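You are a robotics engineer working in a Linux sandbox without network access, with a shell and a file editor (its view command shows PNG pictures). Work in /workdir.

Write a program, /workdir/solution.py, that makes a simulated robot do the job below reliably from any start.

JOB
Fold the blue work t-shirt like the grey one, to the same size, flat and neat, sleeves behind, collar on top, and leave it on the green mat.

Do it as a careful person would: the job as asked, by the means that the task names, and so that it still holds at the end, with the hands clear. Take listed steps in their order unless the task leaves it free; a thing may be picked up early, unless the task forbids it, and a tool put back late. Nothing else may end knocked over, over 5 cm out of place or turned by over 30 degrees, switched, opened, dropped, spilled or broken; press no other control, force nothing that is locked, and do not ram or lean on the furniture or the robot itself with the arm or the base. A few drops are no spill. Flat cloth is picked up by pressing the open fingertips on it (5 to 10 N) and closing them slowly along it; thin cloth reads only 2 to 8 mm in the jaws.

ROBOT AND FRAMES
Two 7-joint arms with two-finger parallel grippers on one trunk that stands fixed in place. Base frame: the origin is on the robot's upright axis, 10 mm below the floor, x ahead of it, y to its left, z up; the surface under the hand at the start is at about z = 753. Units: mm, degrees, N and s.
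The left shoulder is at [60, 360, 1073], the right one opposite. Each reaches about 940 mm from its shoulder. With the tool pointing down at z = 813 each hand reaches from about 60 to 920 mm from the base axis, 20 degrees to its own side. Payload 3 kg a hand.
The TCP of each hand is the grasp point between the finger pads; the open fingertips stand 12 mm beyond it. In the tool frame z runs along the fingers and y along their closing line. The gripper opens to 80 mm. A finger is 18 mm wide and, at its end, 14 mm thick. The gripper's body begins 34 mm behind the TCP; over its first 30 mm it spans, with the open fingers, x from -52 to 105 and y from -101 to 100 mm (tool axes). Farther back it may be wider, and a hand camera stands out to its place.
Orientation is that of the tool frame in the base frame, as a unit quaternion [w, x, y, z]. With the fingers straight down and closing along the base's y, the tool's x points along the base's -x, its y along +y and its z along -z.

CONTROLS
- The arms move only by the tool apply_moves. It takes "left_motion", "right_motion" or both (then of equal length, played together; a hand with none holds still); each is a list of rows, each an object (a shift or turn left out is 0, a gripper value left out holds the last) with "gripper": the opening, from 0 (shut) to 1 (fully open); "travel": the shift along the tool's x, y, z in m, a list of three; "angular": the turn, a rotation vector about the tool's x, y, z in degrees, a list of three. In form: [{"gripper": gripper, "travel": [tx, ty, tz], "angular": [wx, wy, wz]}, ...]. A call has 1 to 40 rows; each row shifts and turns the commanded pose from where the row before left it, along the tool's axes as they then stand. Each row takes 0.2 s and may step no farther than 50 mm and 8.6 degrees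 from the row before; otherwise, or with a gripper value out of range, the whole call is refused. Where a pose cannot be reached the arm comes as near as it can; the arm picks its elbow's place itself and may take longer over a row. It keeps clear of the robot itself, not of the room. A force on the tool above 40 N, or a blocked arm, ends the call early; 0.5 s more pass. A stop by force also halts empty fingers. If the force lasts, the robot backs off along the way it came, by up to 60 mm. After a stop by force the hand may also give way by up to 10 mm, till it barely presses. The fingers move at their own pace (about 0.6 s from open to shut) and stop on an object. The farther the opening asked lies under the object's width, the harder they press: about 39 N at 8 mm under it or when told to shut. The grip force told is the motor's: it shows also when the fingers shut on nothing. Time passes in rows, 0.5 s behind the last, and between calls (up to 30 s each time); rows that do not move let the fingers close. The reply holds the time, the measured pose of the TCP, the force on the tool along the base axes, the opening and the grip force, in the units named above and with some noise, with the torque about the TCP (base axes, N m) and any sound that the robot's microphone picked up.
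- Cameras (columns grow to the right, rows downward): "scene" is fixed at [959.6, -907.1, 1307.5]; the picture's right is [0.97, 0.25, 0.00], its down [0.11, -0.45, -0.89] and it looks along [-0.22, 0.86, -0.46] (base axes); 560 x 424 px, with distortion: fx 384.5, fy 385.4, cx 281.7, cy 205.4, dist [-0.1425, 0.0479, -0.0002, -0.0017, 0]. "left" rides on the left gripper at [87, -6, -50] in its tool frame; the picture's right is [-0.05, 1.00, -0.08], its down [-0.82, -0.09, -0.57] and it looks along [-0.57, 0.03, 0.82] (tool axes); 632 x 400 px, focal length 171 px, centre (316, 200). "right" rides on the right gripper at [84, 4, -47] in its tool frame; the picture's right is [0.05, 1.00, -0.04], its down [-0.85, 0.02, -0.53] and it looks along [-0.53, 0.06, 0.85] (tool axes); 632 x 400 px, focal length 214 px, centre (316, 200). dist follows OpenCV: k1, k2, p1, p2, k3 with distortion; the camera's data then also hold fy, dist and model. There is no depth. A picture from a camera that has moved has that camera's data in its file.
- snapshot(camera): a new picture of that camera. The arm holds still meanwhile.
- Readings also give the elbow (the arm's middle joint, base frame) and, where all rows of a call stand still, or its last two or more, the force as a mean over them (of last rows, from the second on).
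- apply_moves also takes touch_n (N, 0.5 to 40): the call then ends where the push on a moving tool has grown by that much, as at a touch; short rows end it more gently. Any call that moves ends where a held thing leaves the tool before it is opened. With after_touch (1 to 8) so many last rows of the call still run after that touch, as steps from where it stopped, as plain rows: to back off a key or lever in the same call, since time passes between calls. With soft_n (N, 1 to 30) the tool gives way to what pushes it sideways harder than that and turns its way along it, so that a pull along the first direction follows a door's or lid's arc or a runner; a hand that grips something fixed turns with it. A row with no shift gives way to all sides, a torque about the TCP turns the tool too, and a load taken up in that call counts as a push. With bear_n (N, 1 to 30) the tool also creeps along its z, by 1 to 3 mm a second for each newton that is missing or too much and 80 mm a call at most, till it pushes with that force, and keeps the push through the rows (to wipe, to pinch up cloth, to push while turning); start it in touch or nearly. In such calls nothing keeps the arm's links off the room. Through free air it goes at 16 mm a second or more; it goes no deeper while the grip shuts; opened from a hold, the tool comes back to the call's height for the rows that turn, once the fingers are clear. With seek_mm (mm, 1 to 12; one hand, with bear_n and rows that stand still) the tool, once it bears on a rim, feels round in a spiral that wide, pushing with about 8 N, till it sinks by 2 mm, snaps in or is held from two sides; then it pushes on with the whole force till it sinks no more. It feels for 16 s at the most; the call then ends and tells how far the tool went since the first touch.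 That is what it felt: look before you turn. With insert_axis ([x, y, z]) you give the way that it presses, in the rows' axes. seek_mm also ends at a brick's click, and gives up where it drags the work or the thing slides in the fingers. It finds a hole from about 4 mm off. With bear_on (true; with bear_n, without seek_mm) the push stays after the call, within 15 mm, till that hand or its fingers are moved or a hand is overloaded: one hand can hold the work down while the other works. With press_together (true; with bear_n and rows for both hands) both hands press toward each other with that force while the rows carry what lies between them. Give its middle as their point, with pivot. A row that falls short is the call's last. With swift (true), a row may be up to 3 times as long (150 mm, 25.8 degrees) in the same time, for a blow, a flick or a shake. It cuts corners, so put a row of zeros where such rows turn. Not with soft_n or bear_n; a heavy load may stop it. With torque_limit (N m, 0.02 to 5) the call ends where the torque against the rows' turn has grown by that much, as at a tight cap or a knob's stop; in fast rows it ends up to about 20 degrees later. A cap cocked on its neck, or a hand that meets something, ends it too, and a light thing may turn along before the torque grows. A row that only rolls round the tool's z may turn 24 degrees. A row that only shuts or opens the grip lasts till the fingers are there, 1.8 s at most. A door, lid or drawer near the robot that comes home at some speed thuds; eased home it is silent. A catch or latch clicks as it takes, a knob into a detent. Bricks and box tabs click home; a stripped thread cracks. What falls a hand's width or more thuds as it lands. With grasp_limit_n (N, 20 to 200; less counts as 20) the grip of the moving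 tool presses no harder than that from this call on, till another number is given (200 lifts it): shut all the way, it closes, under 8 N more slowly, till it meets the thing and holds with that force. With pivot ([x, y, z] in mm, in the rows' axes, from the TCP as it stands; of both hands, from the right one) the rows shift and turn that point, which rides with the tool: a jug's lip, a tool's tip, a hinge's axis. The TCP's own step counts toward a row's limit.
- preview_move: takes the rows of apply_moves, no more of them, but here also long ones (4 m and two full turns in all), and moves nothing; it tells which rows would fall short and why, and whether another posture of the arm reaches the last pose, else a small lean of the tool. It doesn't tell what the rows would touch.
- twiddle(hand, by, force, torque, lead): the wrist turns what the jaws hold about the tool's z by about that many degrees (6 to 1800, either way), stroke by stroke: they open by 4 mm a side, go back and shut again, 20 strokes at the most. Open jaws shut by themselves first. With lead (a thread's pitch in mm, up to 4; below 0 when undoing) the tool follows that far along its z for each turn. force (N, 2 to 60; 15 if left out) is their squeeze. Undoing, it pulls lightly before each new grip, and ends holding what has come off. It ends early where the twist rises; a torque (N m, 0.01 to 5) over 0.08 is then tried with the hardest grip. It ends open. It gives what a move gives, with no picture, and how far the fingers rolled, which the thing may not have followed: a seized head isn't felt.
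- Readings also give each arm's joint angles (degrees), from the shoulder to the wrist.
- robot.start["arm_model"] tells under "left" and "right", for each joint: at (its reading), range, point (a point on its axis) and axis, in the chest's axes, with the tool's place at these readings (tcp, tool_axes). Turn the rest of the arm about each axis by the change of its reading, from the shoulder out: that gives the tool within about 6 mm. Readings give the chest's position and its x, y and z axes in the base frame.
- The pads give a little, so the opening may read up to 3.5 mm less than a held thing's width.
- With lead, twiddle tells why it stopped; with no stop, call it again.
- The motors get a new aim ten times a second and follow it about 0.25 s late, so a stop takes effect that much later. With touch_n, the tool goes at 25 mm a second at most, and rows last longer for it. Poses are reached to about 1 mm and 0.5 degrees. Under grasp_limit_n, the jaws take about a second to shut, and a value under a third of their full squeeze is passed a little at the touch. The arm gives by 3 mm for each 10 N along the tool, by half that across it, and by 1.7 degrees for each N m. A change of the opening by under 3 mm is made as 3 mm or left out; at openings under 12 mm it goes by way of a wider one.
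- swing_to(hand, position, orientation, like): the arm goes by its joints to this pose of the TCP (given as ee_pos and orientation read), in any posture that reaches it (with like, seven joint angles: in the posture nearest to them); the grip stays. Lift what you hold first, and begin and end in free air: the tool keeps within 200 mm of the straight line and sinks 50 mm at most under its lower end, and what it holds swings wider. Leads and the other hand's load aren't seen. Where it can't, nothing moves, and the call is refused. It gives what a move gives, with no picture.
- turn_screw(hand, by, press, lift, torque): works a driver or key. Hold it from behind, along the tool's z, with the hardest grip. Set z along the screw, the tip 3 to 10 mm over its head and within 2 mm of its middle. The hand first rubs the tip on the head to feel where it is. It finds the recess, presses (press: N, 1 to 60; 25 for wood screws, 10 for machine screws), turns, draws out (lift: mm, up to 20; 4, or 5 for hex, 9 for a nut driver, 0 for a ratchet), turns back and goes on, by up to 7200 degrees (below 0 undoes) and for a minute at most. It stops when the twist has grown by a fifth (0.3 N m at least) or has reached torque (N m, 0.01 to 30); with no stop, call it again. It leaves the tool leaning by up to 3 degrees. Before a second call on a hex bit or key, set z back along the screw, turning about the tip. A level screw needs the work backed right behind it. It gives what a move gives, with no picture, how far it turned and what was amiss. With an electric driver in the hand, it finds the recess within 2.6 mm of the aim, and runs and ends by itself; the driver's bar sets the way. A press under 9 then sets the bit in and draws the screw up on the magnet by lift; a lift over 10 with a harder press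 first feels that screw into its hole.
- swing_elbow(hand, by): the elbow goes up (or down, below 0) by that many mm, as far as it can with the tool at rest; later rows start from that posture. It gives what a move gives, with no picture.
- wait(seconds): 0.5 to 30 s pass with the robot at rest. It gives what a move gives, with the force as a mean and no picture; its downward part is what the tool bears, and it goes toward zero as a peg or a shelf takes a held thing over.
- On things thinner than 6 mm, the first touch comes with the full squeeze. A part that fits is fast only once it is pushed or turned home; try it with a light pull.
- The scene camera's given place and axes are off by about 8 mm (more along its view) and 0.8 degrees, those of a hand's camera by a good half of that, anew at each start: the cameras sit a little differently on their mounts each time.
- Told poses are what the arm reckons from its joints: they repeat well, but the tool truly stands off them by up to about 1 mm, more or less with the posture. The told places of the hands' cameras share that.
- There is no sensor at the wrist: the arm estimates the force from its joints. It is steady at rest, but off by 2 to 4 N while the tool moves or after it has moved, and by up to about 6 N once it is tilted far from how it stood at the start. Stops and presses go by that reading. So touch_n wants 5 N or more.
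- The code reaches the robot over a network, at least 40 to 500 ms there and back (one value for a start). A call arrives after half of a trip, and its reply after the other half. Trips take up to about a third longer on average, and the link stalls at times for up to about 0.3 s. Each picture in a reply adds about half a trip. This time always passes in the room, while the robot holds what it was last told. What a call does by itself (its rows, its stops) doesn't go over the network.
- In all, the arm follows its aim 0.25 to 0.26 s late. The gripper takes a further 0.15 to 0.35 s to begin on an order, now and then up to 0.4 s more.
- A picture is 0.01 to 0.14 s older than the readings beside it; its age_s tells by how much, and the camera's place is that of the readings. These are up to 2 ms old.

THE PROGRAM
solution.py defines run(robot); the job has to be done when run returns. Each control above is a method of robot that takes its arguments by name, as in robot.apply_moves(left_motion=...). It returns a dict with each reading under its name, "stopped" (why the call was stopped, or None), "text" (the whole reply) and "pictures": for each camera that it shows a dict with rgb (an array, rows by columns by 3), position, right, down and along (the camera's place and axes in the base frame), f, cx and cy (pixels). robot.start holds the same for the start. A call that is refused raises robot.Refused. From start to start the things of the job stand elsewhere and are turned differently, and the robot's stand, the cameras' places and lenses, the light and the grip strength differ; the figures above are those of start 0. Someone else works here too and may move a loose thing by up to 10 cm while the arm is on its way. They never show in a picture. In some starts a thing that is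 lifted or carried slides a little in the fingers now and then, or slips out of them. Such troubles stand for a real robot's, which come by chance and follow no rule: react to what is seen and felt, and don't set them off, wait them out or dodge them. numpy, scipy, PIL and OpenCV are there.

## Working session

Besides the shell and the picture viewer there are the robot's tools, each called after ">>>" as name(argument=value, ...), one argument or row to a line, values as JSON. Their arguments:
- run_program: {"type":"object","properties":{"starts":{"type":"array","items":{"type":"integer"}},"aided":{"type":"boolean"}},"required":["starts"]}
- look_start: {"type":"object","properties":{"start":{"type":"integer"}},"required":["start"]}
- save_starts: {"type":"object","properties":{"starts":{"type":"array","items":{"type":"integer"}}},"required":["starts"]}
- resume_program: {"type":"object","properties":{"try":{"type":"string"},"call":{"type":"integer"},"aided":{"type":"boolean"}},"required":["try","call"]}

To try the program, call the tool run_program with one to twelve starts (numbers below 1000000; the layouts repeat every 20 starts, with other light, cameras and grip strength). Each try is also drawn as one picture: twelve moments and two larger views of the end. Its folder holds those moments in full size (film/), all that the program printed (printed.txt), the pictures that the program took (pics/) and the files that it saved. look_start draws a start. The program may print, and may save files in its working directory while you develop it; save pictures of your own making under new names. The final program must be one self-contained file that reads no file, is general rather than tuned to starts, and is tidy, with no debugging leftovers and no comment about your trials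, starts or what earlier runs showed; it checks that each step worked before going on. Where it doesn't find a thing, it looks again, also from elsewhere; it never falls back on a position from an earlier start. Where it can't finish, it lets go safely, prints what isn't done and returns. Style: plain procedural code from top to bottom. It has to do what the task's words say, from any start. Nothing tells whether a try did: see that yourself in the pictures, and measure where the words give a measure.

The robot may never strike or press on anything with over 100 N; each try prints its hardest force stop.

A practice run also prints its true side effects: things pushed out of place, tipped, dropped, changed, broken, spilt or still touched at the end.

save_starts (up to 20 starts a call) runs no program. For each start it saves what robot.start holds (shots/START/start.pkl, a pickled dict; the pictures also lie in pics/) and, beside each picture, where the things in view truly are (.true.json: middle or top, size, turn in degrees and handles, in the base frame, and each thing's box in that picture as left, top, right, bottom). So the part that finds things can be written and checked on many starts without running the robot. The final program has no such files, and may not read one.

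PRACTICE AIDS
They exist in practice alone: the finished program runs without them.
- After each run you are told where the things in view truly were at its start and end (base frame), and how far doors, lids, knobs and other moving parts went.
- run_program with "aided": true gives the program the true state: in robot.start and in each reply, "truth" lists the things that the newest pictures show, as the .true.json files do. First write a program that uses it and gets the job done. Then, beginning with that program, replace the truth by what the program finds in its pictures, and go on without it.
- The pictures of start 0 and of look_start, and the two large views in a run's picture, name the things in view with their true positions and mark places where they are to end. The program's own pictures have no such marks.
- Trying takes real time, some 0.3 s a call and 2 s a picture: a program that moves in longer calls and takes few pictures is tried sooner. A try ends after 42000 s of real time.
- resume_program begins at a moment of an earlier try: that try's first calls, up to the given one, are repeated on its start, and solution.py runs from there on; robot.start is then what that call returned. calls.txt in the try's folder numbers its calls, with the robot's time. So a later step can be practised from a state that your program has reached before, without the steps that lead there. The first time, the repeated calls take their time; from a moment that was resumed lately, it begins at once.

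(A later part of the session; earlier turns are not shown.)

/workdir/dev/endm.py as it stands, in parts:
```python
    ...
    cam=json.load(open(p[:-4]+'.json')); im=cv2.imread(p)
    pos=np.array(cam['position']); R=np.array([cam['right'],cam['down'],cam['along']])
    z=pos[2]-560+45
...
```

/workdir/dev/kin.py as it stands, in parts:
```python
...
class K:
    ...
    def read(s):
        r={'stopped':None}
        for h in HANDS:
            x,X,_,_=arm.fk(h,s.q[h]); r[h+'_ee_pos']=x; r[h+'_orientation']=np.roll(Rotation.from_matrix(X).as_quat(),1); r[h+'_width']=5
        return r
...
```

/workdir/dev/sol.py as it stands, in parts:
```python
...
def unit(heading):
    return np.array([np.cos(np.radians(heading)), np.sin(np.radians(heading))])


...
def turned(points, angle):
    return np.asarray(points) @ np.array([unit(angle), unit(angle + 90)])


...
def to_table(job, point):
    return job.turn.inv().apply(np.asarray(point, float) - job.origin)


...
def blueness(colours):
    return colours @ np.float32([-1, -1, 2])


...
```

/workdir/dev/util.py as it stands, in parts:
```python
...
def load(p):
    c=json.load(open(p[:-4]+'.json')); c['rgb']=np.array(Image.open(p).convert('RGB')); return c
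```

View /workdir/pics/t.png

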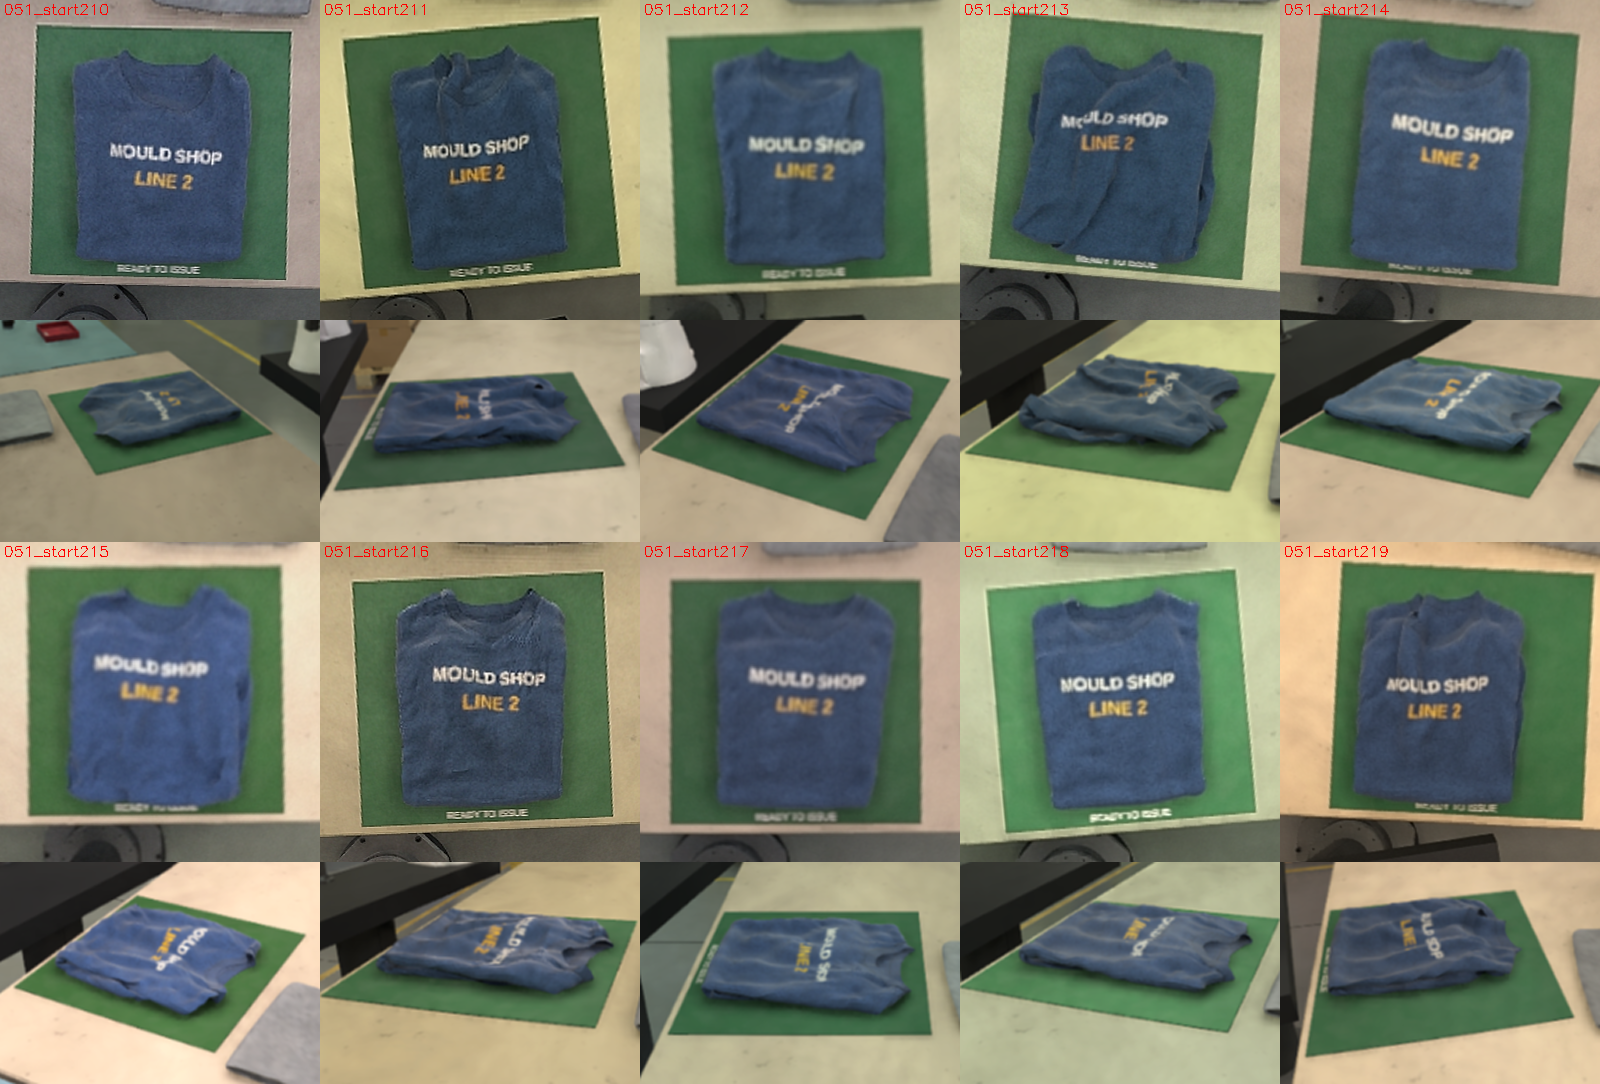

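```bash
cd /workdir && cat > dev/mid.py <<'EOF'
import sys, glob, json, cv2, numpy as np
rows=[]
for run in sys.argv[1:]:
    ps=sorted(glob.glob(run+'/pics/*_left.png'))[1:]
    last=json.load(open(sorted(glob.glob(run+'/pics/*_right.json'))[-1]))
    z=last['position'][2]-560+22
    tiles=[]
    for p in ps:
        cam=json.load(open(p[:-4]+'.json')); im=cv2.imread(p)
        pos=np.array(cam['position']); R=np.array([cam['right'],cam['down'],cam['along']])
        if pos[2]-z<400: continue
        a=np.arange(250)*2.8; b=np.arange(400)*2.8
        X,Y=np.meshgrid(900-a,(last['position'][1]+900)-b,indexing='ij')
        q=(np.dstack([X,Y,np.full(X.shape,z)])-pos)@R.T
        d=np.maximum(q[...,2],1)
        t=cv2.remap(im,(cam['cx']+cam['f']*q[...,0]/d).astype('f4'),(cam['cy']+cam['f']*q[...,1]/d).astype('f4'),cv2.INTER_CUBIC)
        cv2.putText(t,run.split('/')[-1][4:]+' '+p.split('/')[-1][:3],(3,14),0,0.5,(0,0,255),1)
        tiles.append(t)
    rows.append(np.hstack(tiles[-4:]))
cv2.imwrite('pics/t.png',np.vstack(rows))
EOF
python3 dev/mid.py runs/051_start213 runs/051_start215 runs/050_start202 runs/051_start210 runs/051_start216; head -c 1500 runs/051_start213/calls.txt
```

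```text
1 3.0 s apply_moves
2 3.9 s apply_moves
3 4.0 s snapshot
4 7.3 s apply_moves
5 16.4 s apply_moves
6 18.1 s apply_moves
7 21.4 s apply_moves
8 21.6 s snapshot
9 23.9 s apply_moves
10 24.1 s snapshot
11 26.8 s apply_moves
12 26.9 s snapshot
13 27.3 s snapshot
14 30.8 s apply_moves
15 30.9 s snapshot
16 32.4 s apply_moves
17 33.7 s apply_moves
18 37.1 s apply_moves
19 38.8 s apply_moves
20 42.9 s apply_moves
21 44.4 s apply_moves
22 45.9 s apply_moves
23 49.0 s apply_moves
24 49.2 s snapshot
25 49.5 s snapshot
26 55.6 s apply_moves
27 55.8 s snapshot
28 56.2 s snapshot
29 57.8 s apply_moves
30 59.0 s apply_moves
31 60.8 s apply_moves
32 64.1 s apply_moves
33 65.8 s apply_moves
34 71.7 s apply_moves
35 72.6 s apply_moves
36 73.5 s apply_moves
37 74.3 s apply_moves
38 79.8 s apply_moves
39 80.7 s apply_moves
40 82.0 s apply_moves
41 84.0 s apply_moves
42 87.5 s apply_moves
43 87.7 s snapshot
44 90.8 s apply_moves
45 91.0 s snapshot
46 92.4 s apply_moves
47 94.7 s apply_moves
48 96.0 s apply_moves
49 99.4 s apply_moves
50 101.1 s apply_moves
51 102.8 s apply_moves
52 103.7 s apply_moves
53 105.3 s apply_moves
54 106.6 s apply_moves
55 107.9 s apply_moves
56 116.5 s apply_moves
57 118.2 s apply_moves
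58 119.9 s apply_moves
59 121.0 s apply_moves
60 122.5 s apply_moves
61 123.8 s apply_moves
62 127.7 s apply_moves
63 129.4 s apply_moves
64 132.7 s apply_moves
65 134.3 s apply_moves
66 135.2 s apply_moves
67 136.1 s apply_moves
68 137.0 s apply_moves
69 140.7 s apply_moves
70 141.6 s 
```

View /workdir/pics/t.png

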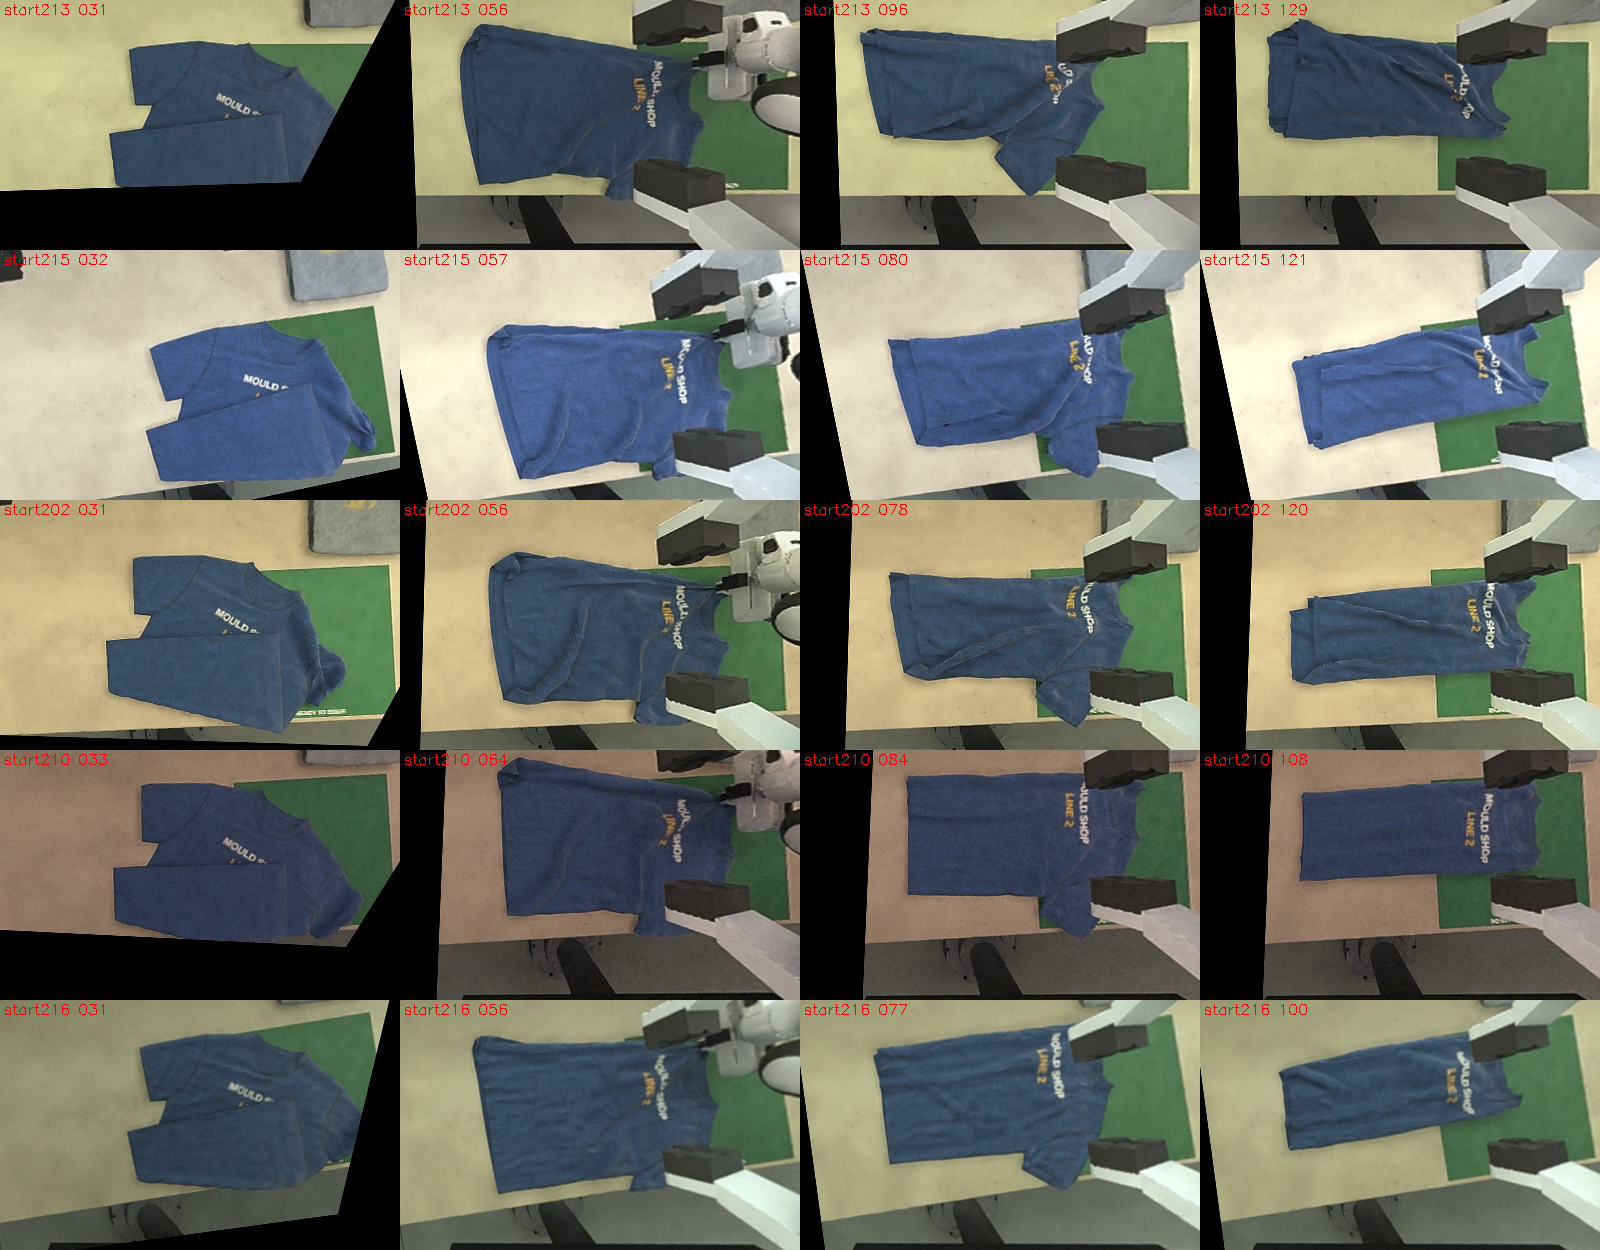

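```bash
cd /workdir && cat dev/mk.py; cat dev/ed.py; ls dev; ls runs | awk -F_ '{print $1}' | uniq -c | tail -15; cat runs/047_start80/printed.txt | head -60
```

```text
"""writes solution.py = sol + logging wrapper; argv[1] = optional file with a resume body"""
import sys
s=open('/workdir/dev/sol.py').read()
s+='''

# ======== dev wrapper
import pickle, time as _time, traceback
_LOG=[]; _J=[None]; _N=[0]
def _w(*a):
    with open('log.txt','a') as f: print(*a,file=f)
def _tr(r):
    job=_J[0]
    for x in r.get('truth') or []:
        if 'blue' in x['name'] and job is not None:
            T=lambda p: np.int_(np.round(to_table(job,p))).tolist()
            return 'TRUTH corners %s neck %s outer %s top %d'%([T(p) for p in x['own_corners']],T(x['neck']),[tuple(T(p)) for p in x['corners']],x['top_z']-job.origin[2])
    return ''
class _Robot:
    def __init__(s,r): s.r=r; s.start=r.start; s.Refused=r.Refused
    def __getattr__(s,name):
        def call(**k):
            r=getattr(s.r,name)(**k); _N[0]+=1; job=_J[0]
            if name=='snapshot': _w('  %d snap'%_N[0],k['camera'],_tr(r))
            else:
                hs=[h for h in HANDS if h+'_motion' in k or h in job.holding] or HANDS
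                _w('  %d t=%.1f'%(_N[0],r.get('t',0))+(' SWING' if name=='swing_to' else ''),*['%s%s F%s w%.1f/%.0f j%s'%(h[0],np.int_(np.round(to_table(job,r[h+'_ee_pos']))).tolist(),np.int_(np.round(job.turn.inv().apply(r[h+'_wrist_force']))).tolist(),r[h+'_width'],r[h+'_finger_force'],','.join('%.0f'%x for x in r[h+'_joint angles'])) for h in hs if h+'_ee_pos' in r],
                   *[l[:200] for l in r['text'].split('\\n') if not l.startswith(('left_','right_','chest','t:','stops so')) and 'joints allow' not in l and 'as was asked' not in l])
            return r
        return call
def _state(job): return {k:v for k,v in vars(job).items() if k not in ('robot','reading')}
def _wrap(name):
    f=globals()[name]
    def g(job,*a,**k):
        _w(name,'from call',_N[0]); pickle.dump(_state(job),open('state_%03d.pkl'%_N[0],'wb'))
        out=f(job,*a,**k)
        if name in ('hover','tighten','pinch','find_model','drag'): _w(' ->',name,out,{h:job.at[h].round().tolist() for h in HANDS} if name=='hover' else '',{h:np.round(p).tolist() for h,p in a[0].items()} if name=='hover' else '')
        return out
    globals()[name]=g
for _n in 'find_model drag take_left_side spread fold_far_side fold_near_side fold_in_half hover tighten pinch pat_flat square_up'.split():
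    if _n in globals(): _wrap(_n)
_look=look
def look(job,*a):
    m=_look(job,*a); c=np.flatnonzero(m.any(0))
    _w(' look v',*MAP[0,c[[0,-1]],1],*['%d+%d'%(MAP[m[:,j],j,0].min(),m[:,j].sum()*2) for j in np.linspace(c[0]+35,c[-1]-20,5).astype(int)]); return m
_fit=fit_shirt
def fit_shirt(*a):
    sh=_fit(*a); _w(' fit',sh.neck.round(),'%.1f %.3f %.2f'%(sh.heading,sh.scale,sh.match)); return sh
_start=start_job
def start_job(robot):
    _J[0]=_start(robot); return _J[0]
def _survey(job,c):
    _w('survey from call',_N[0]); pickle.dump((_state(job),c),open('survey_%03d.pkl'%_N[0],'wb'))
    for d in ((0,0),(-70,0),(0,-80),(70,0),(0,80)):
        move(job,{'right':[(c[0]+40+d[0],c[1]+d[1],300,0,-25)]},grip=80)
        r=job.robot.snapshot(camera='right')
    print(_tr(r)[-6:])
def _strip(job):
    c=np.array([300,lane_middle(job)-35]); _w('survey from call',_N[0]); pickle.dump((_state(job),c),open('strip_%03d.pkl'%_N[0],'wb'))
    for d in ((0,0),(-70,0),(0,-70),(60,0),(0,70)):
        move(job,{'right':[(c[0]-20+d[0],c[1]-190+d[1],300,90,-20)],'left':[(c[0]-20+d[0],c[1]+190+d[1],300,-90,-20)]},grip=80)
        for h in HANDS: job.robot.snapshot(camera=h)
_half=fold_in_half
def fold_in_half(job):
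    return _half(job)
_INJ=None; _cnt={}
_move=move
def move(job,ways,*a,**k):
    import sys
    name=sys._getframe(1).f_code.co_name
    if _INJ and name==_INJ[0] and job.holding:
        _cnt[name]=_cnt.get(name,0)+1
        if _cnt[name]==_INJ[2]:
            if name=='drag': _move(job,{h:[w[0],(waypoint(w[0])+waypoint(w[1]))/2] for h,w in ways.items()},*a,**k)
            h=_INJ[1] or list(ways)[0]; _w('TEST: opening',h)
            play(job,{h:[{'gripper':0.5}]}); play(job,{h:[{'travel':[0,0,-0.015]}]*4}); play(job,{h:[{'gripper':0}]}); check_grips(job)
    return _move(job,ways,*a,**k)
_run=run
def run(robot):
    t=_time.time(); _variant(robot)
    ok=0
    try: _run(_Robot(robot)); ok=1
    except Exception: _w(traceback.format_exc()); print(traceback.format_exc()[-120:])
    job=_J[0]
    if ok and not _INJ:
        _survey(job,job.mat.middle)
    _w('%d s real'%(_time.time()-t))
'''
import pickle
s+='_STARTS=%r\n'%[[round(float(x)) for x in (*r['left_ee_pos'][:2],*r['right_ee_pos'][:2])] for r in (pickle.load(open('/workdir/shots/%d/start.pkl'%i,'rb')) for i in range(20))]
s+='''def _variant(robot):
    r=robot.start; i=int(np.argmin(length(np.array(_STARTS)-[*r['left_ee_pos'][:2],*r['right_ee_pos'][:2]])))
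    v=%s.get(i,{}) if not %r else {}
    globals().update(v); _w('variant',i,v)
'''%(open('/workdir/dev/variants.txt').read().strip(),bool(sys.argv[1:]))
if sys.argv[1:]:
    import pickle,base64
    s+='''
def _resume(robot):
    import base64
    job=SimpleNamespace(robot=robot,reading=robot.start,**pickle.loads(base64.b64decode(%r))); _J[0]=job
    return job
'''%base64.b64encode(open(sys.argv[1],'rb').read())
    s+='def _run(robot):\n    job=_resume(robot)\n'+''.join('    '+l+'\n' for l in sys.stdin.read().split('\n'))
open('/workdir/solution.py','w').write(s)
def edit(path,*pairs):
    s=open(path).read()
    for a,b in zip(pairs[::2],pairs[1::2]):
        assert s.count(a)==1,(s.count(a),a)
        s=s.replace(a,b)
    open(path,'w').write(s)
def func(path,name,new):
    import re
    s=open(path).read(); m=re.search(r'^def %s\(.*?(?=^(def |# ---)|\Z)'%name,s,re.S|re.M); assert m,name
    open(path,'w').write((s[:m.start()]+(new.strip('\n')+'\n\n\n' if new else '')+s[m.end():]).rstrip('\n')+'\n')
SOL='/workdir/dev/sol.py'
arm.py
body_half.txt
body_rest.txt
col.py
ed.py
endm.py
fin.py
hmap.py
kin.py
lay.py
lib0.py
lib1.py
mid.py
mk.py
mkdry.py
mont.py
off.py
res.py
scn.py
seq.py
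show.sh
sol.py
sol_034.py
sol_036.py
sol_038.py
sol_042.py
sol_049_squareup.py
sol_smooth.py
sol_square.py
st3.py
stages.py
strip.py
sum.sh
t1.py
t2.py
t_area.py
t_fit.py
t_flare.py
t_hover.py
t_len.py
t_model.py
t_skew.py
t_wrap.py
tops.py
util.py
variants.txt
     12 037
     12 038
      8 039
      4 040
      4 041
      4 042
      1 043
      1 044
      1 045
      1 046
      1 047
      1 048
      1 049
     10 050
     10 051
folded shirt: 338 x 354 mm, grey one: 289 x 358 mm
trouble: the folded shirt has not the grey one's size
top 41
```

```bash
cd /workdir && cat > dev/hem.py <<'EOF'
import sys, glob, json, cv2, numpy as np
rows=[]
for run in sys.argv[1:]:
    ps=sorted(glob.glob(run+'/pics/*_left.png'))[1:]
    last=json.load(open(sorted(glob.glob(run+'/pics/*_right.json'))[-1]))
    z=last['position'][2]-560+22
    low=[p for p in ps if json.load(open(p[:-4]+'.json'))['position'][2]-z<400]
    tiles=[]
    for p in low[-4:-1]:
        t=cv2.imread(p)[:330,50:583].copy()
        cv2.putText(t,run.split('/')[-1][4:]+' '+p.split('/')[-1][:3],(3,14),0,0.5,(0,0,255),1)
        tiles.append(t)
    rows.append(np.hstack(tiles))
cv2.imwrite('pics/t.png',np.vstack(rows))
EOF
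python3 dev/hem.py runs/051_start213 runs/051_start215 runs/050_start202 runs/051_start216
```

```text
(no output)
```

View /workdir/pics/t.png

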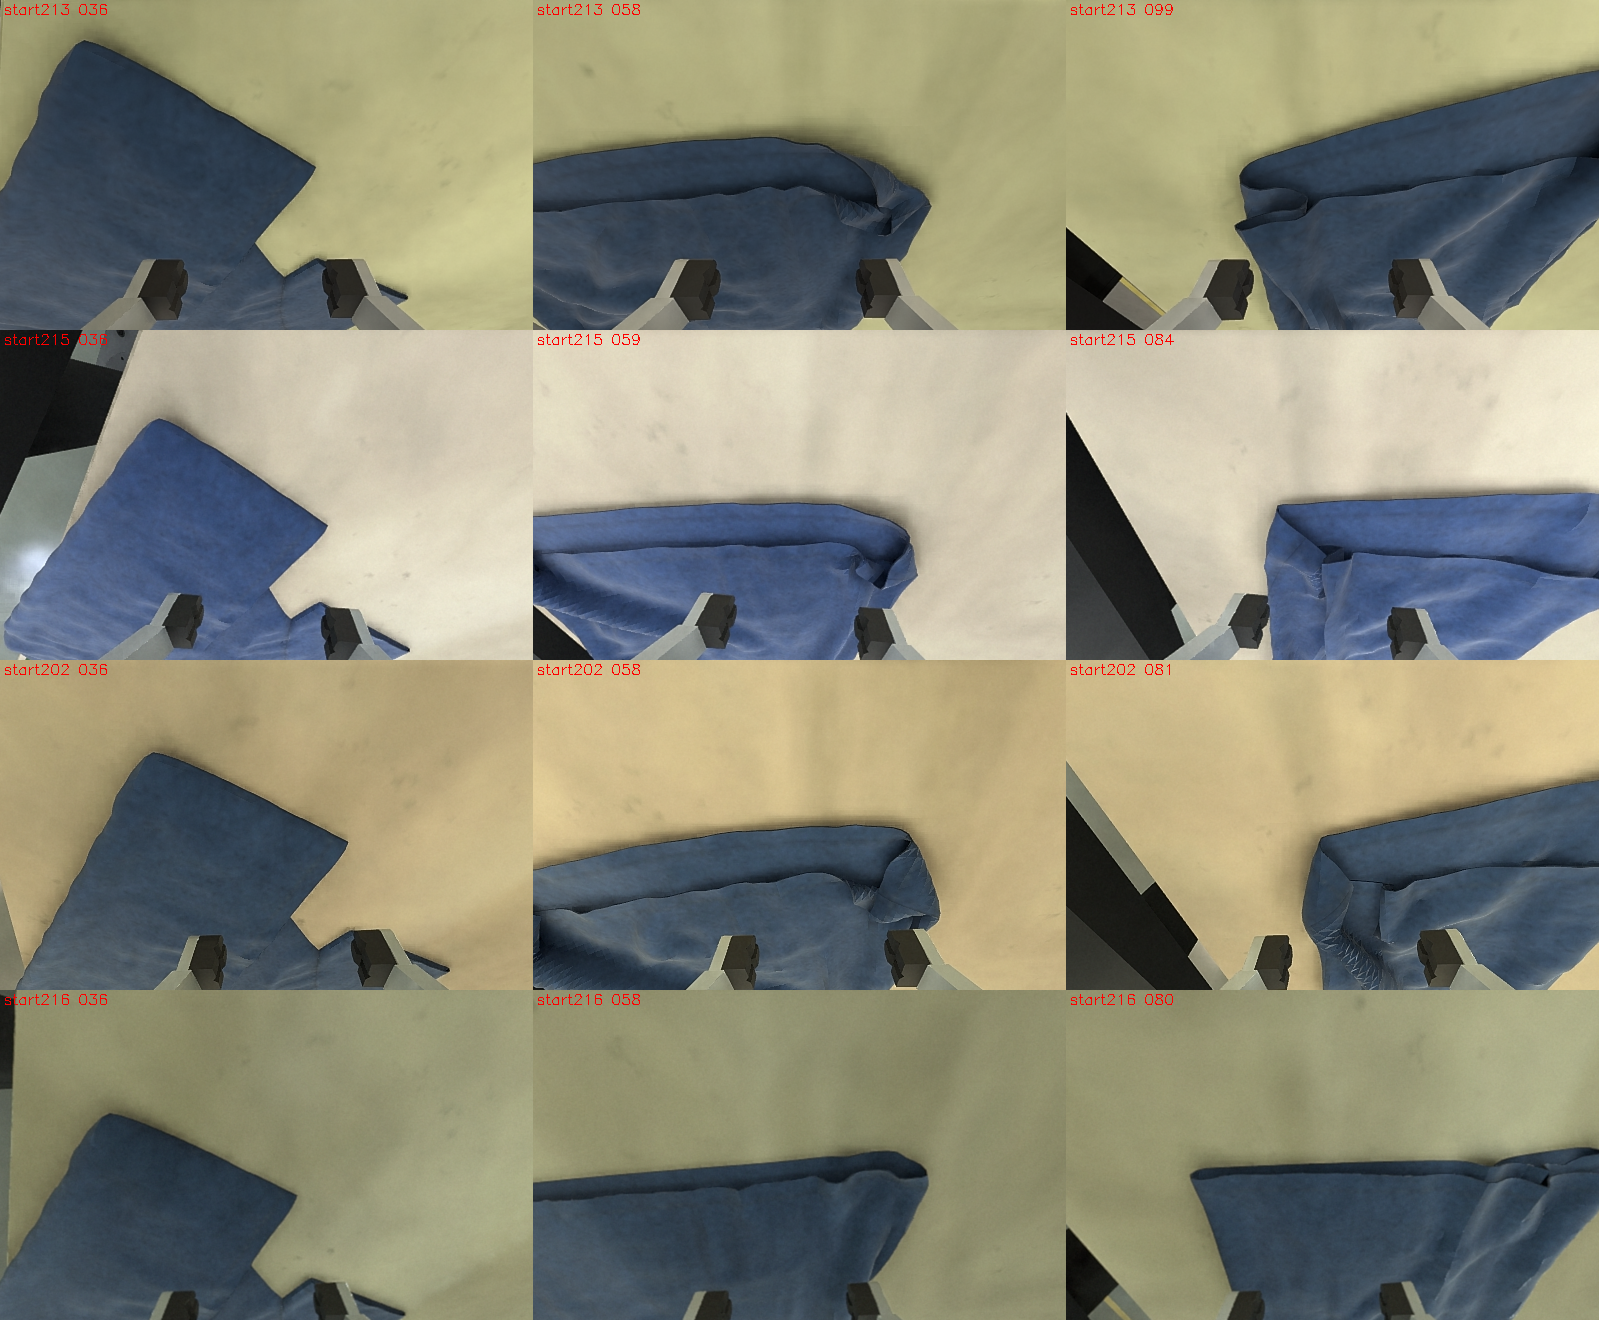

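```bash
cd /workdir && ls -d runs/03[6-9]* runs/04[0-3]* | tr '\n' ' '; sed -n '/^take_left_side/,/^fold_near_side/p' runs/038_start*/log.txt | head -90 | cut -c1-190 | sed 's/ j[-0-9,]*//g'
```

```text
runs/036_start60 runs/036_start62 runs/036_start63 runs/036_start64 runs/036_start65 runs/036_start66 runs/036_start67 runs/036_start69 runs/036_start70 runs/036_start76 runs/036_start78 runs/036_start79 runs/037_start80 runs/037_start81 runs/037_start83 runs/037_start85 runs/037_start90 runs/037_start91 runs/037_start92 runs/037_start93 runs/037_start94 runs/037_start95 runs/037_start98 runs/037_start99 runs/038_start100 runs/038_start102 runs/038_start104 runs/038_start106 runs/038_start107 runs/038_start109 runs/038_start110 runs/038_start112 runs/038_start116 runs/038_start117 runs/038_start118 runs/038_start119 runs/039_start121 runs/039_start122 runs/039_start123 runs/039_start124 runs/039_start126 runs/039_start127 runs/039_start128 runs/039_start134 runs/040_start120 runs/040_start131 runs/040_start133 runs/040_start137 runs/041_start125 runs/041_start130 runs/041_start136 runs/041_start140 runs/042_start125 runs/042_start143 runs/042_start155 runs/042_start157 runs/043_start157 take_left_side from call 10
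  11 t=22.1 l[299, 400, 490] F[-1, 1, 1] w79.9/0 r[300, -219, 489] F[0, -2, 1] w79.9/0
  12 snap left TRUTH corners [[191, 642, 2], [447, 224, 8], [446, -48, 1], [453, 676, 1]] neck [581, 312, 2] outer [(433, 695, 2), (67, 565, 10), (426, -67, 2), (542, 102, 1)] top 17
  13 snap right TRUTH corners [[191, 642, 2], [447, 224, 8], [446, -48, 1], [453, 676, 1]] neck [581, 312, 2] outer [(433, 695, 2), (67, 565, 10), (426, -67, 2), (542, 102, 1)] top 17
 look v -60.0 680.0 316+170 176+376 132+438 88+460 356+106
 fit [571. 313.] -0.5 0.985 0.84
drag from call 13
hover from call 13
  14 t=26.1 l[367, 31, 100] F[0, 0, 0] w59.9/0
  15 snap left TRUTH corners [[191, 642, 2], [447, 224, 8], [446, -48, 1], [453, 676, 1]] neck [581, 312, 2] outer [(433, 695, 2), (67, 565, 10), (426, -67, 2), (542, 102, 1)] top 17
 -> hover True {'left': [372.0, 31.0, 100.0, -30.0, 0.0, 0.0], 'right': [300.0, -220.0, 490.0, 0.0, -15.0, 0.0]} {'left': [367.0, 31.0, -30.0, 0.0]}
pinch from call 15
  16 t=27.6 l[372, 30, 18] F[0, 0, 1] w59.9/0
  17 t=28.8 l[372, 30, 14] F[0, -1, 5] w59.9/0
  18 t=32.3 l[373, 30, 14] F[-1, 0, 8] w4.6/36
  19 t=34.1 l[372, 31, 17] F[-1, 0, -1] w4.6/36
 -> pinch None  
  20 t=38.1 l[40, -336, 24] F[1, 0, 1] w4.3/36
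  21 t=39.6 l[40, -335, 23] F[0, 0, 1] w44.3/0
  22 t=41.0 l[40, -334, 94] F[-1, -1, 0] w44.3/0
 -> drag [-326.88168205 -365.97754205]  
  23 t=45.1 l[297, 260, 491] F[-1, -1, 0] w44.3/0 r[300, -220, 490] F[1, -2, 1] w79.9/0
  24 snap left TRUTH corners [[229, 257, 2], [192, -230, 10], [81, -361, 10], [455, 134, 1]] neck [345, -230, 5] outer [(81, 268, 10), (35, -361, 10), (318, -307, 5), (450, 161, 2)] top 39
  25 snap right TRUTH corners [[229, 257, 2], [192, -230, 10], [81, -361, 10], [455, 134, 1]] neck [345, -230, 5] outer [(81, 268, 10), (35, -361, 10), (318, -307, 5), (450, 161, 2)] top 39
 look v -422.0 262.0 12+226 -26+392 -30+464 8+432 62+160
 fit [ 352. -231.] -35.3 0.985 1.00
hover from call 25
  26 t=50.4 l[191, 237, 100] F[0, -1, 0] w60.5/0 r[393, -121, 100] F[1, -1, 0] w59.9/0
  27 snap left TRUTH corners [[229, 257, 2], [192, -230, 10], [81, -361, 10], [455, 134, 1]] neck [345, -230, 5] outer [(81, 268, 10), (35, -361, 10), (318, -307, 5), (450, 161, 2)] top 39
  28 snap right TRUTH corners [[229, 257, 2], [192, -230, 10], [81, -361, 10], [455, 134, 1]] neck [345, -230, 5] outer [(81, 268, 10), (35, -361, 10), (318, -307, 5), (450, 161, 2)] top 39
 -> hover True {'left': [187.0, 232.0, 100.0, -64.0, 0.0, 0.0], 'right': [396.0, -122.0, 100.0, 145.0, -19.0, 0.0]} {'left': [190.0, 236.0, -64.0], 'right': [393.0, -121.0, 145.0, -19.0]}
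pinch from call 28
  29 t=52.2 l[187, 232, 18] F[-1, 0, 1] w52.4/0 r[396, -122, 21] F[2, -1, 1] w51.8/0
  30 t=53.9 l[188, 232, 15] F[1, -1, 6] w49.7/0 r[398, -123, 19] F[-1, 1, 7] w52.1/0
  31 t=57.1 l[188, 232, 15] F[-1, 0, 6] w3.8/36 r[398, -124, 19] F[-1, -2, 7] w3.8/30
  32 t=58.8 l[187, 232, 18] F[1, -1, -1] w3.5/37 r[396, -122, 20] F[1, -2, 0] w3.5/30
 -> pinch None  
spread from call 32
  33 t=64.1 l[-21, 239, 600] F[0, -1, -1] w3.5/37 r[-19, -328, 520] F[2, -1, 0] w3.2/29
tighten from call 33
  34 t=64.9 l[-19, 259, 599] F[0, -2, 0] w3.5/37 r[-20, -347, 520] F[1, 2, 0] w3.5/29
  35 t=65.8 l[-20, 268, 600] F[0, -4, -1] w3.5/37 r[-20, -356, 520] F[2, 4, 0] w3.5/28
  36 t=66.6 l[-20, 273, 600] F[1, -4, -2] w3.8/38 r[-20, -362, 520] F[2, 5, 0] w3.5/28
  37 t=67.5 l[-21, 276, 600] F[0, -5, -2] w3.8/37 r[-20, -364, 520] F[1, 6, 1] w3.5/29
 -> tighten 645.9850950126315  
  38 t=72.9 l[476, 274, 26] F[-2, -5, 2] w3.8/38 r[379, -364, 26] F[-1, 2, 2] w3.5/28
  39 t=73.8 l[474, 267, 23] F[-1, -2, 1] w3.8/37 r[382, -355, 26] F[-1, -1, 1] w3.5/29
  40 t=75.0 l[474, 269, 22] F[0, -1, 0] w45.1/0 r[382, -355, 26] F[-1, -2, 2] w3.5/28
  41 t=77.0 l[498, 320, 91] F[0, -1, 0] w45.4/0 r[382, -355, 26] F[-1, -1, 2] w3.5/28
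fold_far_side from call 41
  42 t=80.7 l[281, 174, 490] F[-1, -1, -1] w45.4/0 r[381, -355, 26] F[-1, -2, 2] w3.5/28
  43 snap left TRUTH corners [[475, 262, 21], [41, 296, 9], [-31, -222, -54], [239, -170, 12]] neck [278, -362, 5] outer [(41, 296, 9), (-11, -275, -1), (382, -367, 12), (481, 294, 4)] top 2
 look v -148.0 304.0 40+388 46+394 48+410 48+430 46+452
hover from call 43
  44 t=83.7 l[385, 279, 100] F[0, 0, 1] w60.2/0 r[381, -355, 26] F[0, -1, 1] w3.5/29
  45 snap left TRUTH corners [[475, 262, 21], [41, 296, 9], [-31, -222, -54], [239, -170, 12]] neck [278, -362, 5] outer [(41, 296, 9), (-11, -275, -1), (382, -367, 12), (481, 294, 4)] top 2
 -> hover True {'left': [383.0, 277.0, 100.0, -92.0, 0.0, 0.0], 'right': [381.0, -354.0, 26.0, 90.0, 0.0, 0.0]} {'left': [386.0, 278.0, -92.0]}
pinch from call 45
  46 t=85.3 l[384, 277, 17] F[0, 0, 0] w60.2/0 r[381, -355, 26] F[0, -2, 1] w3.5/29
  47 t=86.5 l[384, 277, 15] F[-1, 0, 6] w60.2/0 r[381, -355, 26] F[0, -2, 1] w3.5/28
  48 t=89.4 l[384, 276, 15] F[-1, 0, 7] w4.1/38 r[381, -355, 26] F[0, -2, 1] w3.5/28
  49 t=91.0 l[383, 277, 17] F[0, -1, 0] w4.1/39 r[381, -355, 26] F[0, -2, 1] w3.5/29
 -> pinch None  
  50 t=95.0 l[101, 250, 261] F[0, 0, -2] w4.1/38 r[102, -338, 300] F[0, 0, 0] w3.5/28
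tighten from call 50
  51 t=96.0 l[100, 269, 260] F[-1, -1, -1] w4.1/38 r[99, -357, 300] F[0, 1, 0] w3.5/28
  52 t=96.9 l[100, 280, 260] F[0, -3, 0] w4.1/38 r[100, -367, 300] F[1, 2, -1] w3.5/29
  53 t=97.7 l[100, 286, 260] F[0, -5, 0] w4.1/38 r[100, -375, 300] F[1, 4, 0] w3.5/28
  54 t=98.6 l[100, 289, 260] F[0, -6, -1] w4.1/39 r[100, -378, 300] F[1, 5, -1] w3.5/29
 -> tighten 669.3203410479715  
  55 t=102.2 l[443, 292, 24] F[-1, -5, 0] w4.1/38 r[434, -378, 26] F[-1, 5, 1] w3.5/28
  56 t=103.8 l[444, 282, 24] F[0, 0, 1] w4.1/39 r[436, -371, 25] F[1, 1, 1] w3.5/29
  57 t=105.1 l[444, 282, 24] F[0, 1, 0] w36.2/0 r[435, -371, 25] F[1, 0, 0] w36.5/0
  58 t=106.7 l[444, 281, 93] F[0, -1, 1] w36.2/0 r[434, -368, 96] F[1, 0, 2] w36.5/0
fold_near_side from call 58
take_left_side from call 10
  11 t=23.6 l[300, 400, 490] F[1, 0, -2] w79.9/0 r[300, -220, 490] F[0, -2, 0] w79.9/0
  12 snap left TRUTH corners [[257, 665, 2], [472, 224, 8], [444, -46, 1], [520, 672, 1]] neck [613, 299, 1] outer [(502, 693, 2), (126, 600, 10), (423, -61, 4), (553, 92, 1)] top 17
  13 snap right TRUTH corners [[257, 665, 2], [472, 224, 8], [444, -46, 1], [520, 672, 1]] neck [613, 299, 1] outer [(502, 693, 2), (126, 600, 10), (423, -61, 4), (553, 92, 1)] top 17
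 look v -54.0 682.0 316+166 202+388 176+436 148+452 226+152
 fit [611. 293.] -7.0 1.003 0.92
drag from call 13
hover from call 13
  14 t=27.4 r[371, 32, 100] F[-3, 0, 0] w60.0/0
  15 snap right TRUTH corners [[257, 665, 2], [472, 224, 8], [444, -46, 1], [520, 672, 1]] neck [613, 299, 1] outer [(502, 693, 2), (126, 600, 10), (423, -61, 4), (553, 92, 1)] top 17
 -> hover True {'left': [300.0, 400.0, 490.0, 0.0, -15.0, 0.0], 'right': [371.0, 29.0, 100.0, -37.0, 0.0, 0.0]} {'right': [371.0, 31.0, -37.0, 0.0]}
pinch from call 15
  16 t=28.9 r[372, 29, 19] F[-2, 0, 1] w60.0/0
  17 t=30.1 r[372, 29, 15] F[-3, -2, 2] w60.0/0
  18 t=31.3 r[373, 30, 14] F[-4, -2, 6] w60.0/1
```

```bash
cd /workdir && cat > dev/hemall.py <<'EOF'
import sys, glob, json, cv2, re, os, numpy as np
tiles=[]
for run in sys.argv[1:]:
    ps=sorted(glob.glob(run+'/pics/*_left.png'))[1:]
    cams=[json.load(open(p[:-4]+'.json')) for p in ps]
    idx=[i for i,c in enumerate(cams) if c['position'][2]>1150 and abs(c['right'][0])>0.8]
    if not idx or idx[0]+1>=len(ps): continue
    p=ps[idx[0]+1]
    t=cv2.resize(cv2.imread(p)[90:290,200:520],(200,125),interpolation=cv2.INTER_AREA)
    t=np.clip(t.astype('f4')*1.6,0,255).astype('u1')
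    t=np.vstack([np.full((32,200,3),255,'u1'),t])
    txt=run.split('/')[-1].replace('start','');t2=''
    if os.path.exists(run+'/log.txt'):
        s=open(run+'/log.txt').read()
        a=s[:s.index('spread from')]
        m=re.findall(r'l\[[^\]]*\] F\[[^\]]*\] w([\d.]+)/(\d+) j\S+ r\[[^\]]*\] F\[[^\]]*\] w([\d.]+)/(\d+)',a)[-1]
        m=list(map(float,m)); sp=float(re.search(r'-> tighten ([\d.]+)',s).group(1))
        n=a[a.rindex('-> hover'):].count('-> pinch')
        txt+=' L%.1f R%.1f n%d'%(m[0]+.025*m[1],m[2]+.025*m[3],n)
        t2='sq %d/%d span %d'%(m[1],m[3],sp)
    cv2.putText(t,txt,(2,12),0,0.42,(0,0,200),1);cv2.putText(t,t2,(2,27),0,0.42,(0,0,200),1)
    tiles.append(t)
while len(tiles)%8: tiles.append(np.zeros_like(tiles[0]))
cv2.imwrite('pics/t.png',np.vstack([np.hstack(tiles[i:i+8]) for i in range(0,len(tiles),8)]))
EOF
python3 dev/hemall.py runs/03[7-9]* runs/04[0-2]* runs/05[01]*
```

```text
(no output)
```

View /workdir/pics/t.png

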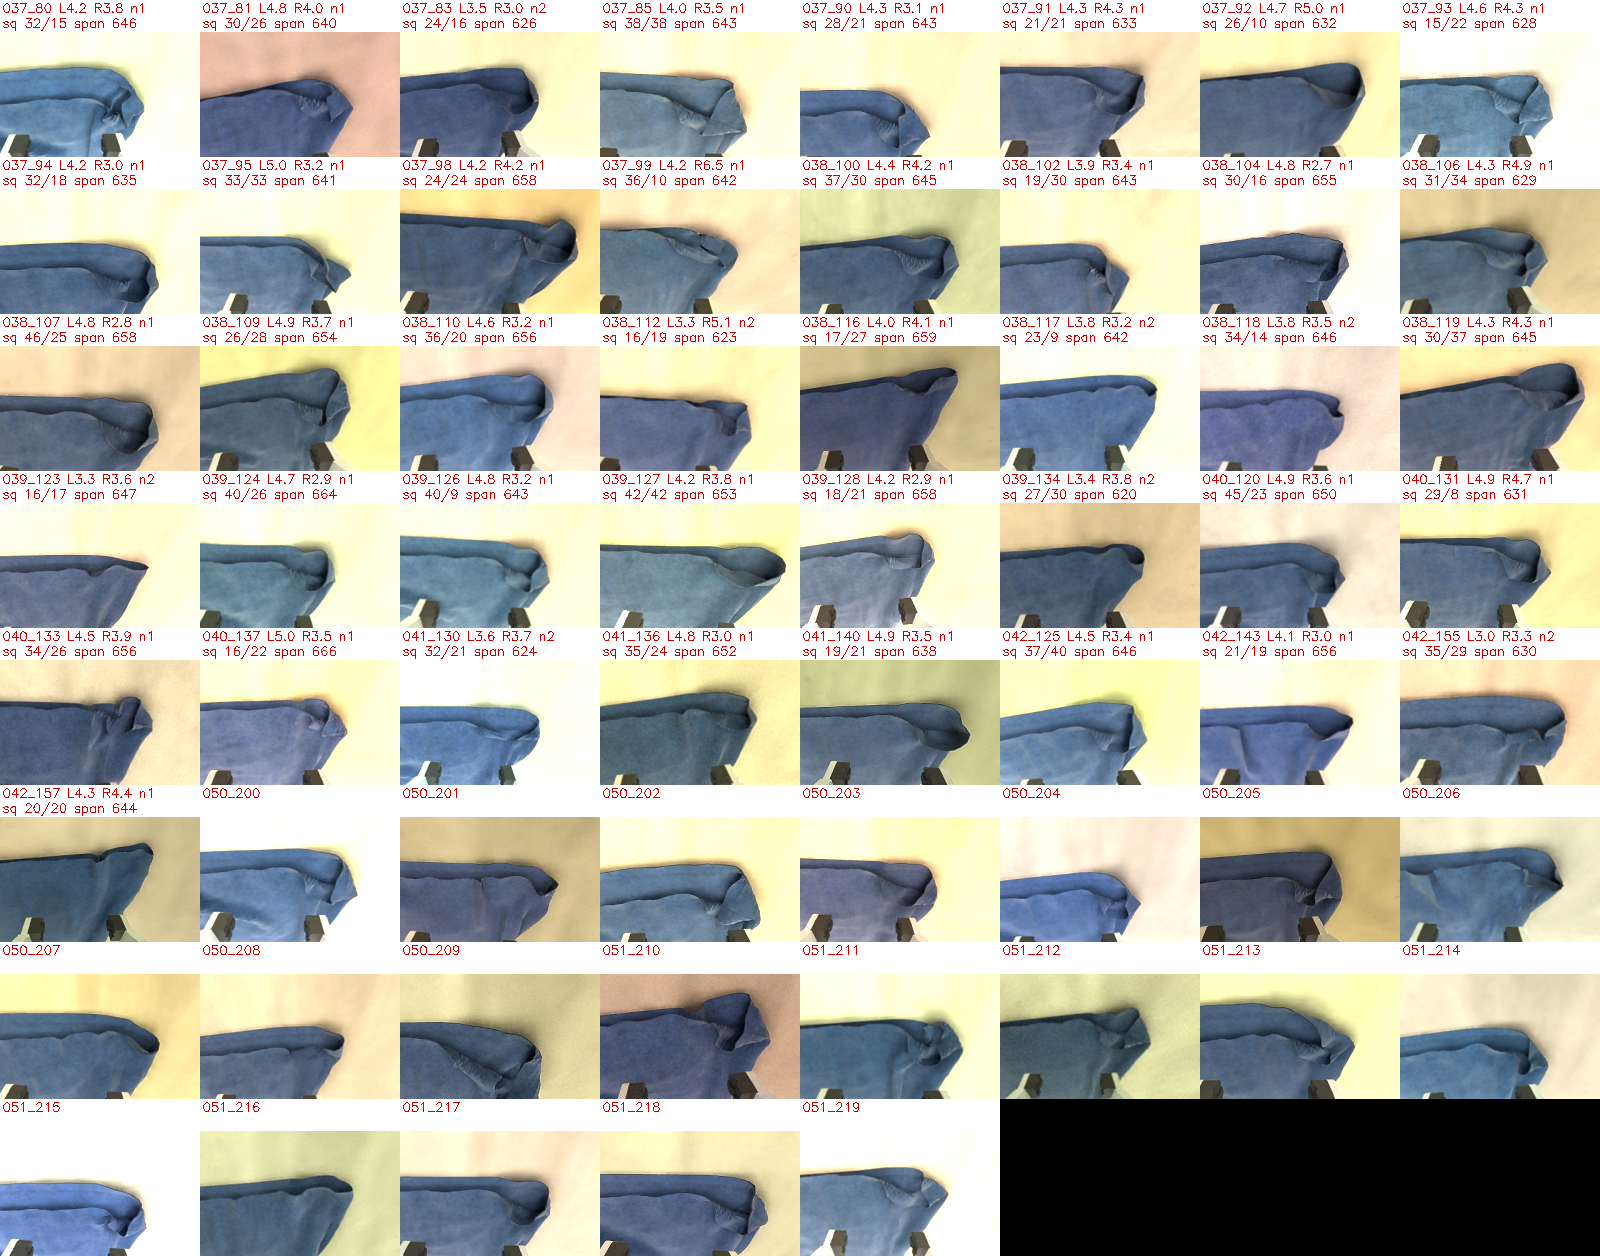

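```bash
cd /workdir && cat > dev/t_shoulder.py <<'EOF'
import sys, glob, json, cv2, re, os, pickle, numpy as np
sys.path.insert(0,'dev'); import sol
from types import SimpleNamespace as NS
tiles=[];rec=[]
stage=sys.argv[1]
for run in sys.argv[2:]:
    s=open(run+'/log.txt').read()
    if 'fold_in_half from' not in s: continue
    a=s[:s.index('spread from')] if stage=='far' else s[s.index('fold_near_side from'):s.index('fold_in_half from')]
    if stage!='far': a=a[:a.index('tighten from')]
    a=a[a.rindex('hover from'):]
    n=int(re.search(r'hover from call (\d+)',a).group(1))
    job=NS(**pickle.load(open(run+'/state_%03d.pkl'%n,'rb')))
    at=np.array(eval(re.search(r"-> hover True (\{[^}]*\})",a).group(1))['right'])
    p1=a[a.index('pinch from'):a.index('-> pinch')]
    m=re.findall(r'r\[([^\]]*)\] F\[([^\]]*)\] w([\d.]+)/(\d+)',p1)
    th=float(m[-1][2])+.025*float(m[-1][3]); F=eval(m[-2][1])[2]-eval(m[-1][1])[2]
    best=None
    for p in sorted(glob.glob(run+'/pics/*_right.json')):
        c=json.load(open(p)); e=sol.to_table(job,c['position'])
        d=np.linalg.norm(e[:2]-(at[:2]-85*sol.unit(at[3])))
        if e[2]<230 and (best is None or d<best[0]): best=(d,p,c,e)
    d,p,c,e=best
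    g=np.stack(np.meshgrid(np.arange(-55,45),np.arange(-80,80),indexing='ij'),-1)
    P=at[:2]+sol.turned(g,at[3])
    q=(np.dstack([P,np.full(P.shape[:2],6)])-e)@job.turn.inv().apply([c['right'],c['down'],c['along']]).T
    t=cv2.remap(cv2.imread(p[:-5]+'.png'),(c['cx']+c['f']*q[...,0]/q[...,2]).astype('f4'),(c['cy']+c['f']*q[...,1]/q[...,2]).astype('f4'),cv2.INTER_CUBIC)
    b=sol.blueness(np.log(t[...,::-1].astype('f4')+6))>job.blue['right']-0.15
    ins=[55-np.argmax(b[:,j]) for j in (47,80,113)]
    t=np.clip(t*1.5,0,255).astype('u1')
    w=26 if stage=='far' else 30
    for sg in (-1,1): cv2.rectangle(t,(80+sg*w,46),(80+sg*(w+14),64),(0,0,255),1)
    t=np.vstack([np.full((26,160,3),255,'u1'),t])
    cv2.putText(t,'%s T%.1f'%(run[5:].replace('start',''),th),(2,11),0,0.4,(0,0,200),1)
    cv2.putText(t,'p%d F%d in%d'%(at[4],F,ins[1]),(2,23),0,0.4,(0,0,200),1)
    tiles.append((th,t)); rec.append((th,at[4],F,*ins,float(m[-1][3])))
tiles=[t for _,t in sorted(tiles,key=lambda x:x[0])]
while len(tiles)%10: tiles.append(np.zeros_like(tiles[0]))
cv2.imwrite('pics/t_%s.png'%stage,np.vstack([np.hstack(tiles[i:i+10]) for i in range(0,len(tiles),10)]))
rec=np.array(rec); print(rec.mean(0).round(1),rec.std(0).round(1),np.corrcoef(rec.T)[0].round(2))
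EOF
python3 dev/t_shoulder.py far runs/03[7-9]* runs/04[0-2]*; python3 dev/t_shoulder.py near runs/03[7-9]* runs/04[0-2]*; python3 -c "
import cv2,numpy as np
cv2.imwrite('pics/t.png',np.vstack([cv2.imread('pics/t_%s.png'%s) for s in ('far','near')]))"
```

```text
[ 3.8 -3.3  7.1 25.  37.  47.9 23.3] [ 0.8  4.9  1.3 10.7 10.5  7.4  8.5] [ 1.    0.28  0.2  -0.3  -0.33 -0.31 -0.17]
[ 3.7  0.   6.8 41.9 21.9  9.5 25.3] [ 0.5  0.   1.7  8.2  5.8  6.2 11.9] [ 1.     nan -0.06 -0.33 -0.39 -0.15  0.27]
numpy/lib/_function_base_impl.py:3065: RuntimeWarning: invalid value encountered in divide
  c /= stddev[:, None]
numpy/lib/_function_base_impl.py:3066: RuntimeWarning: invalid value encountered in divide
  c /= stddev[None, :]
```

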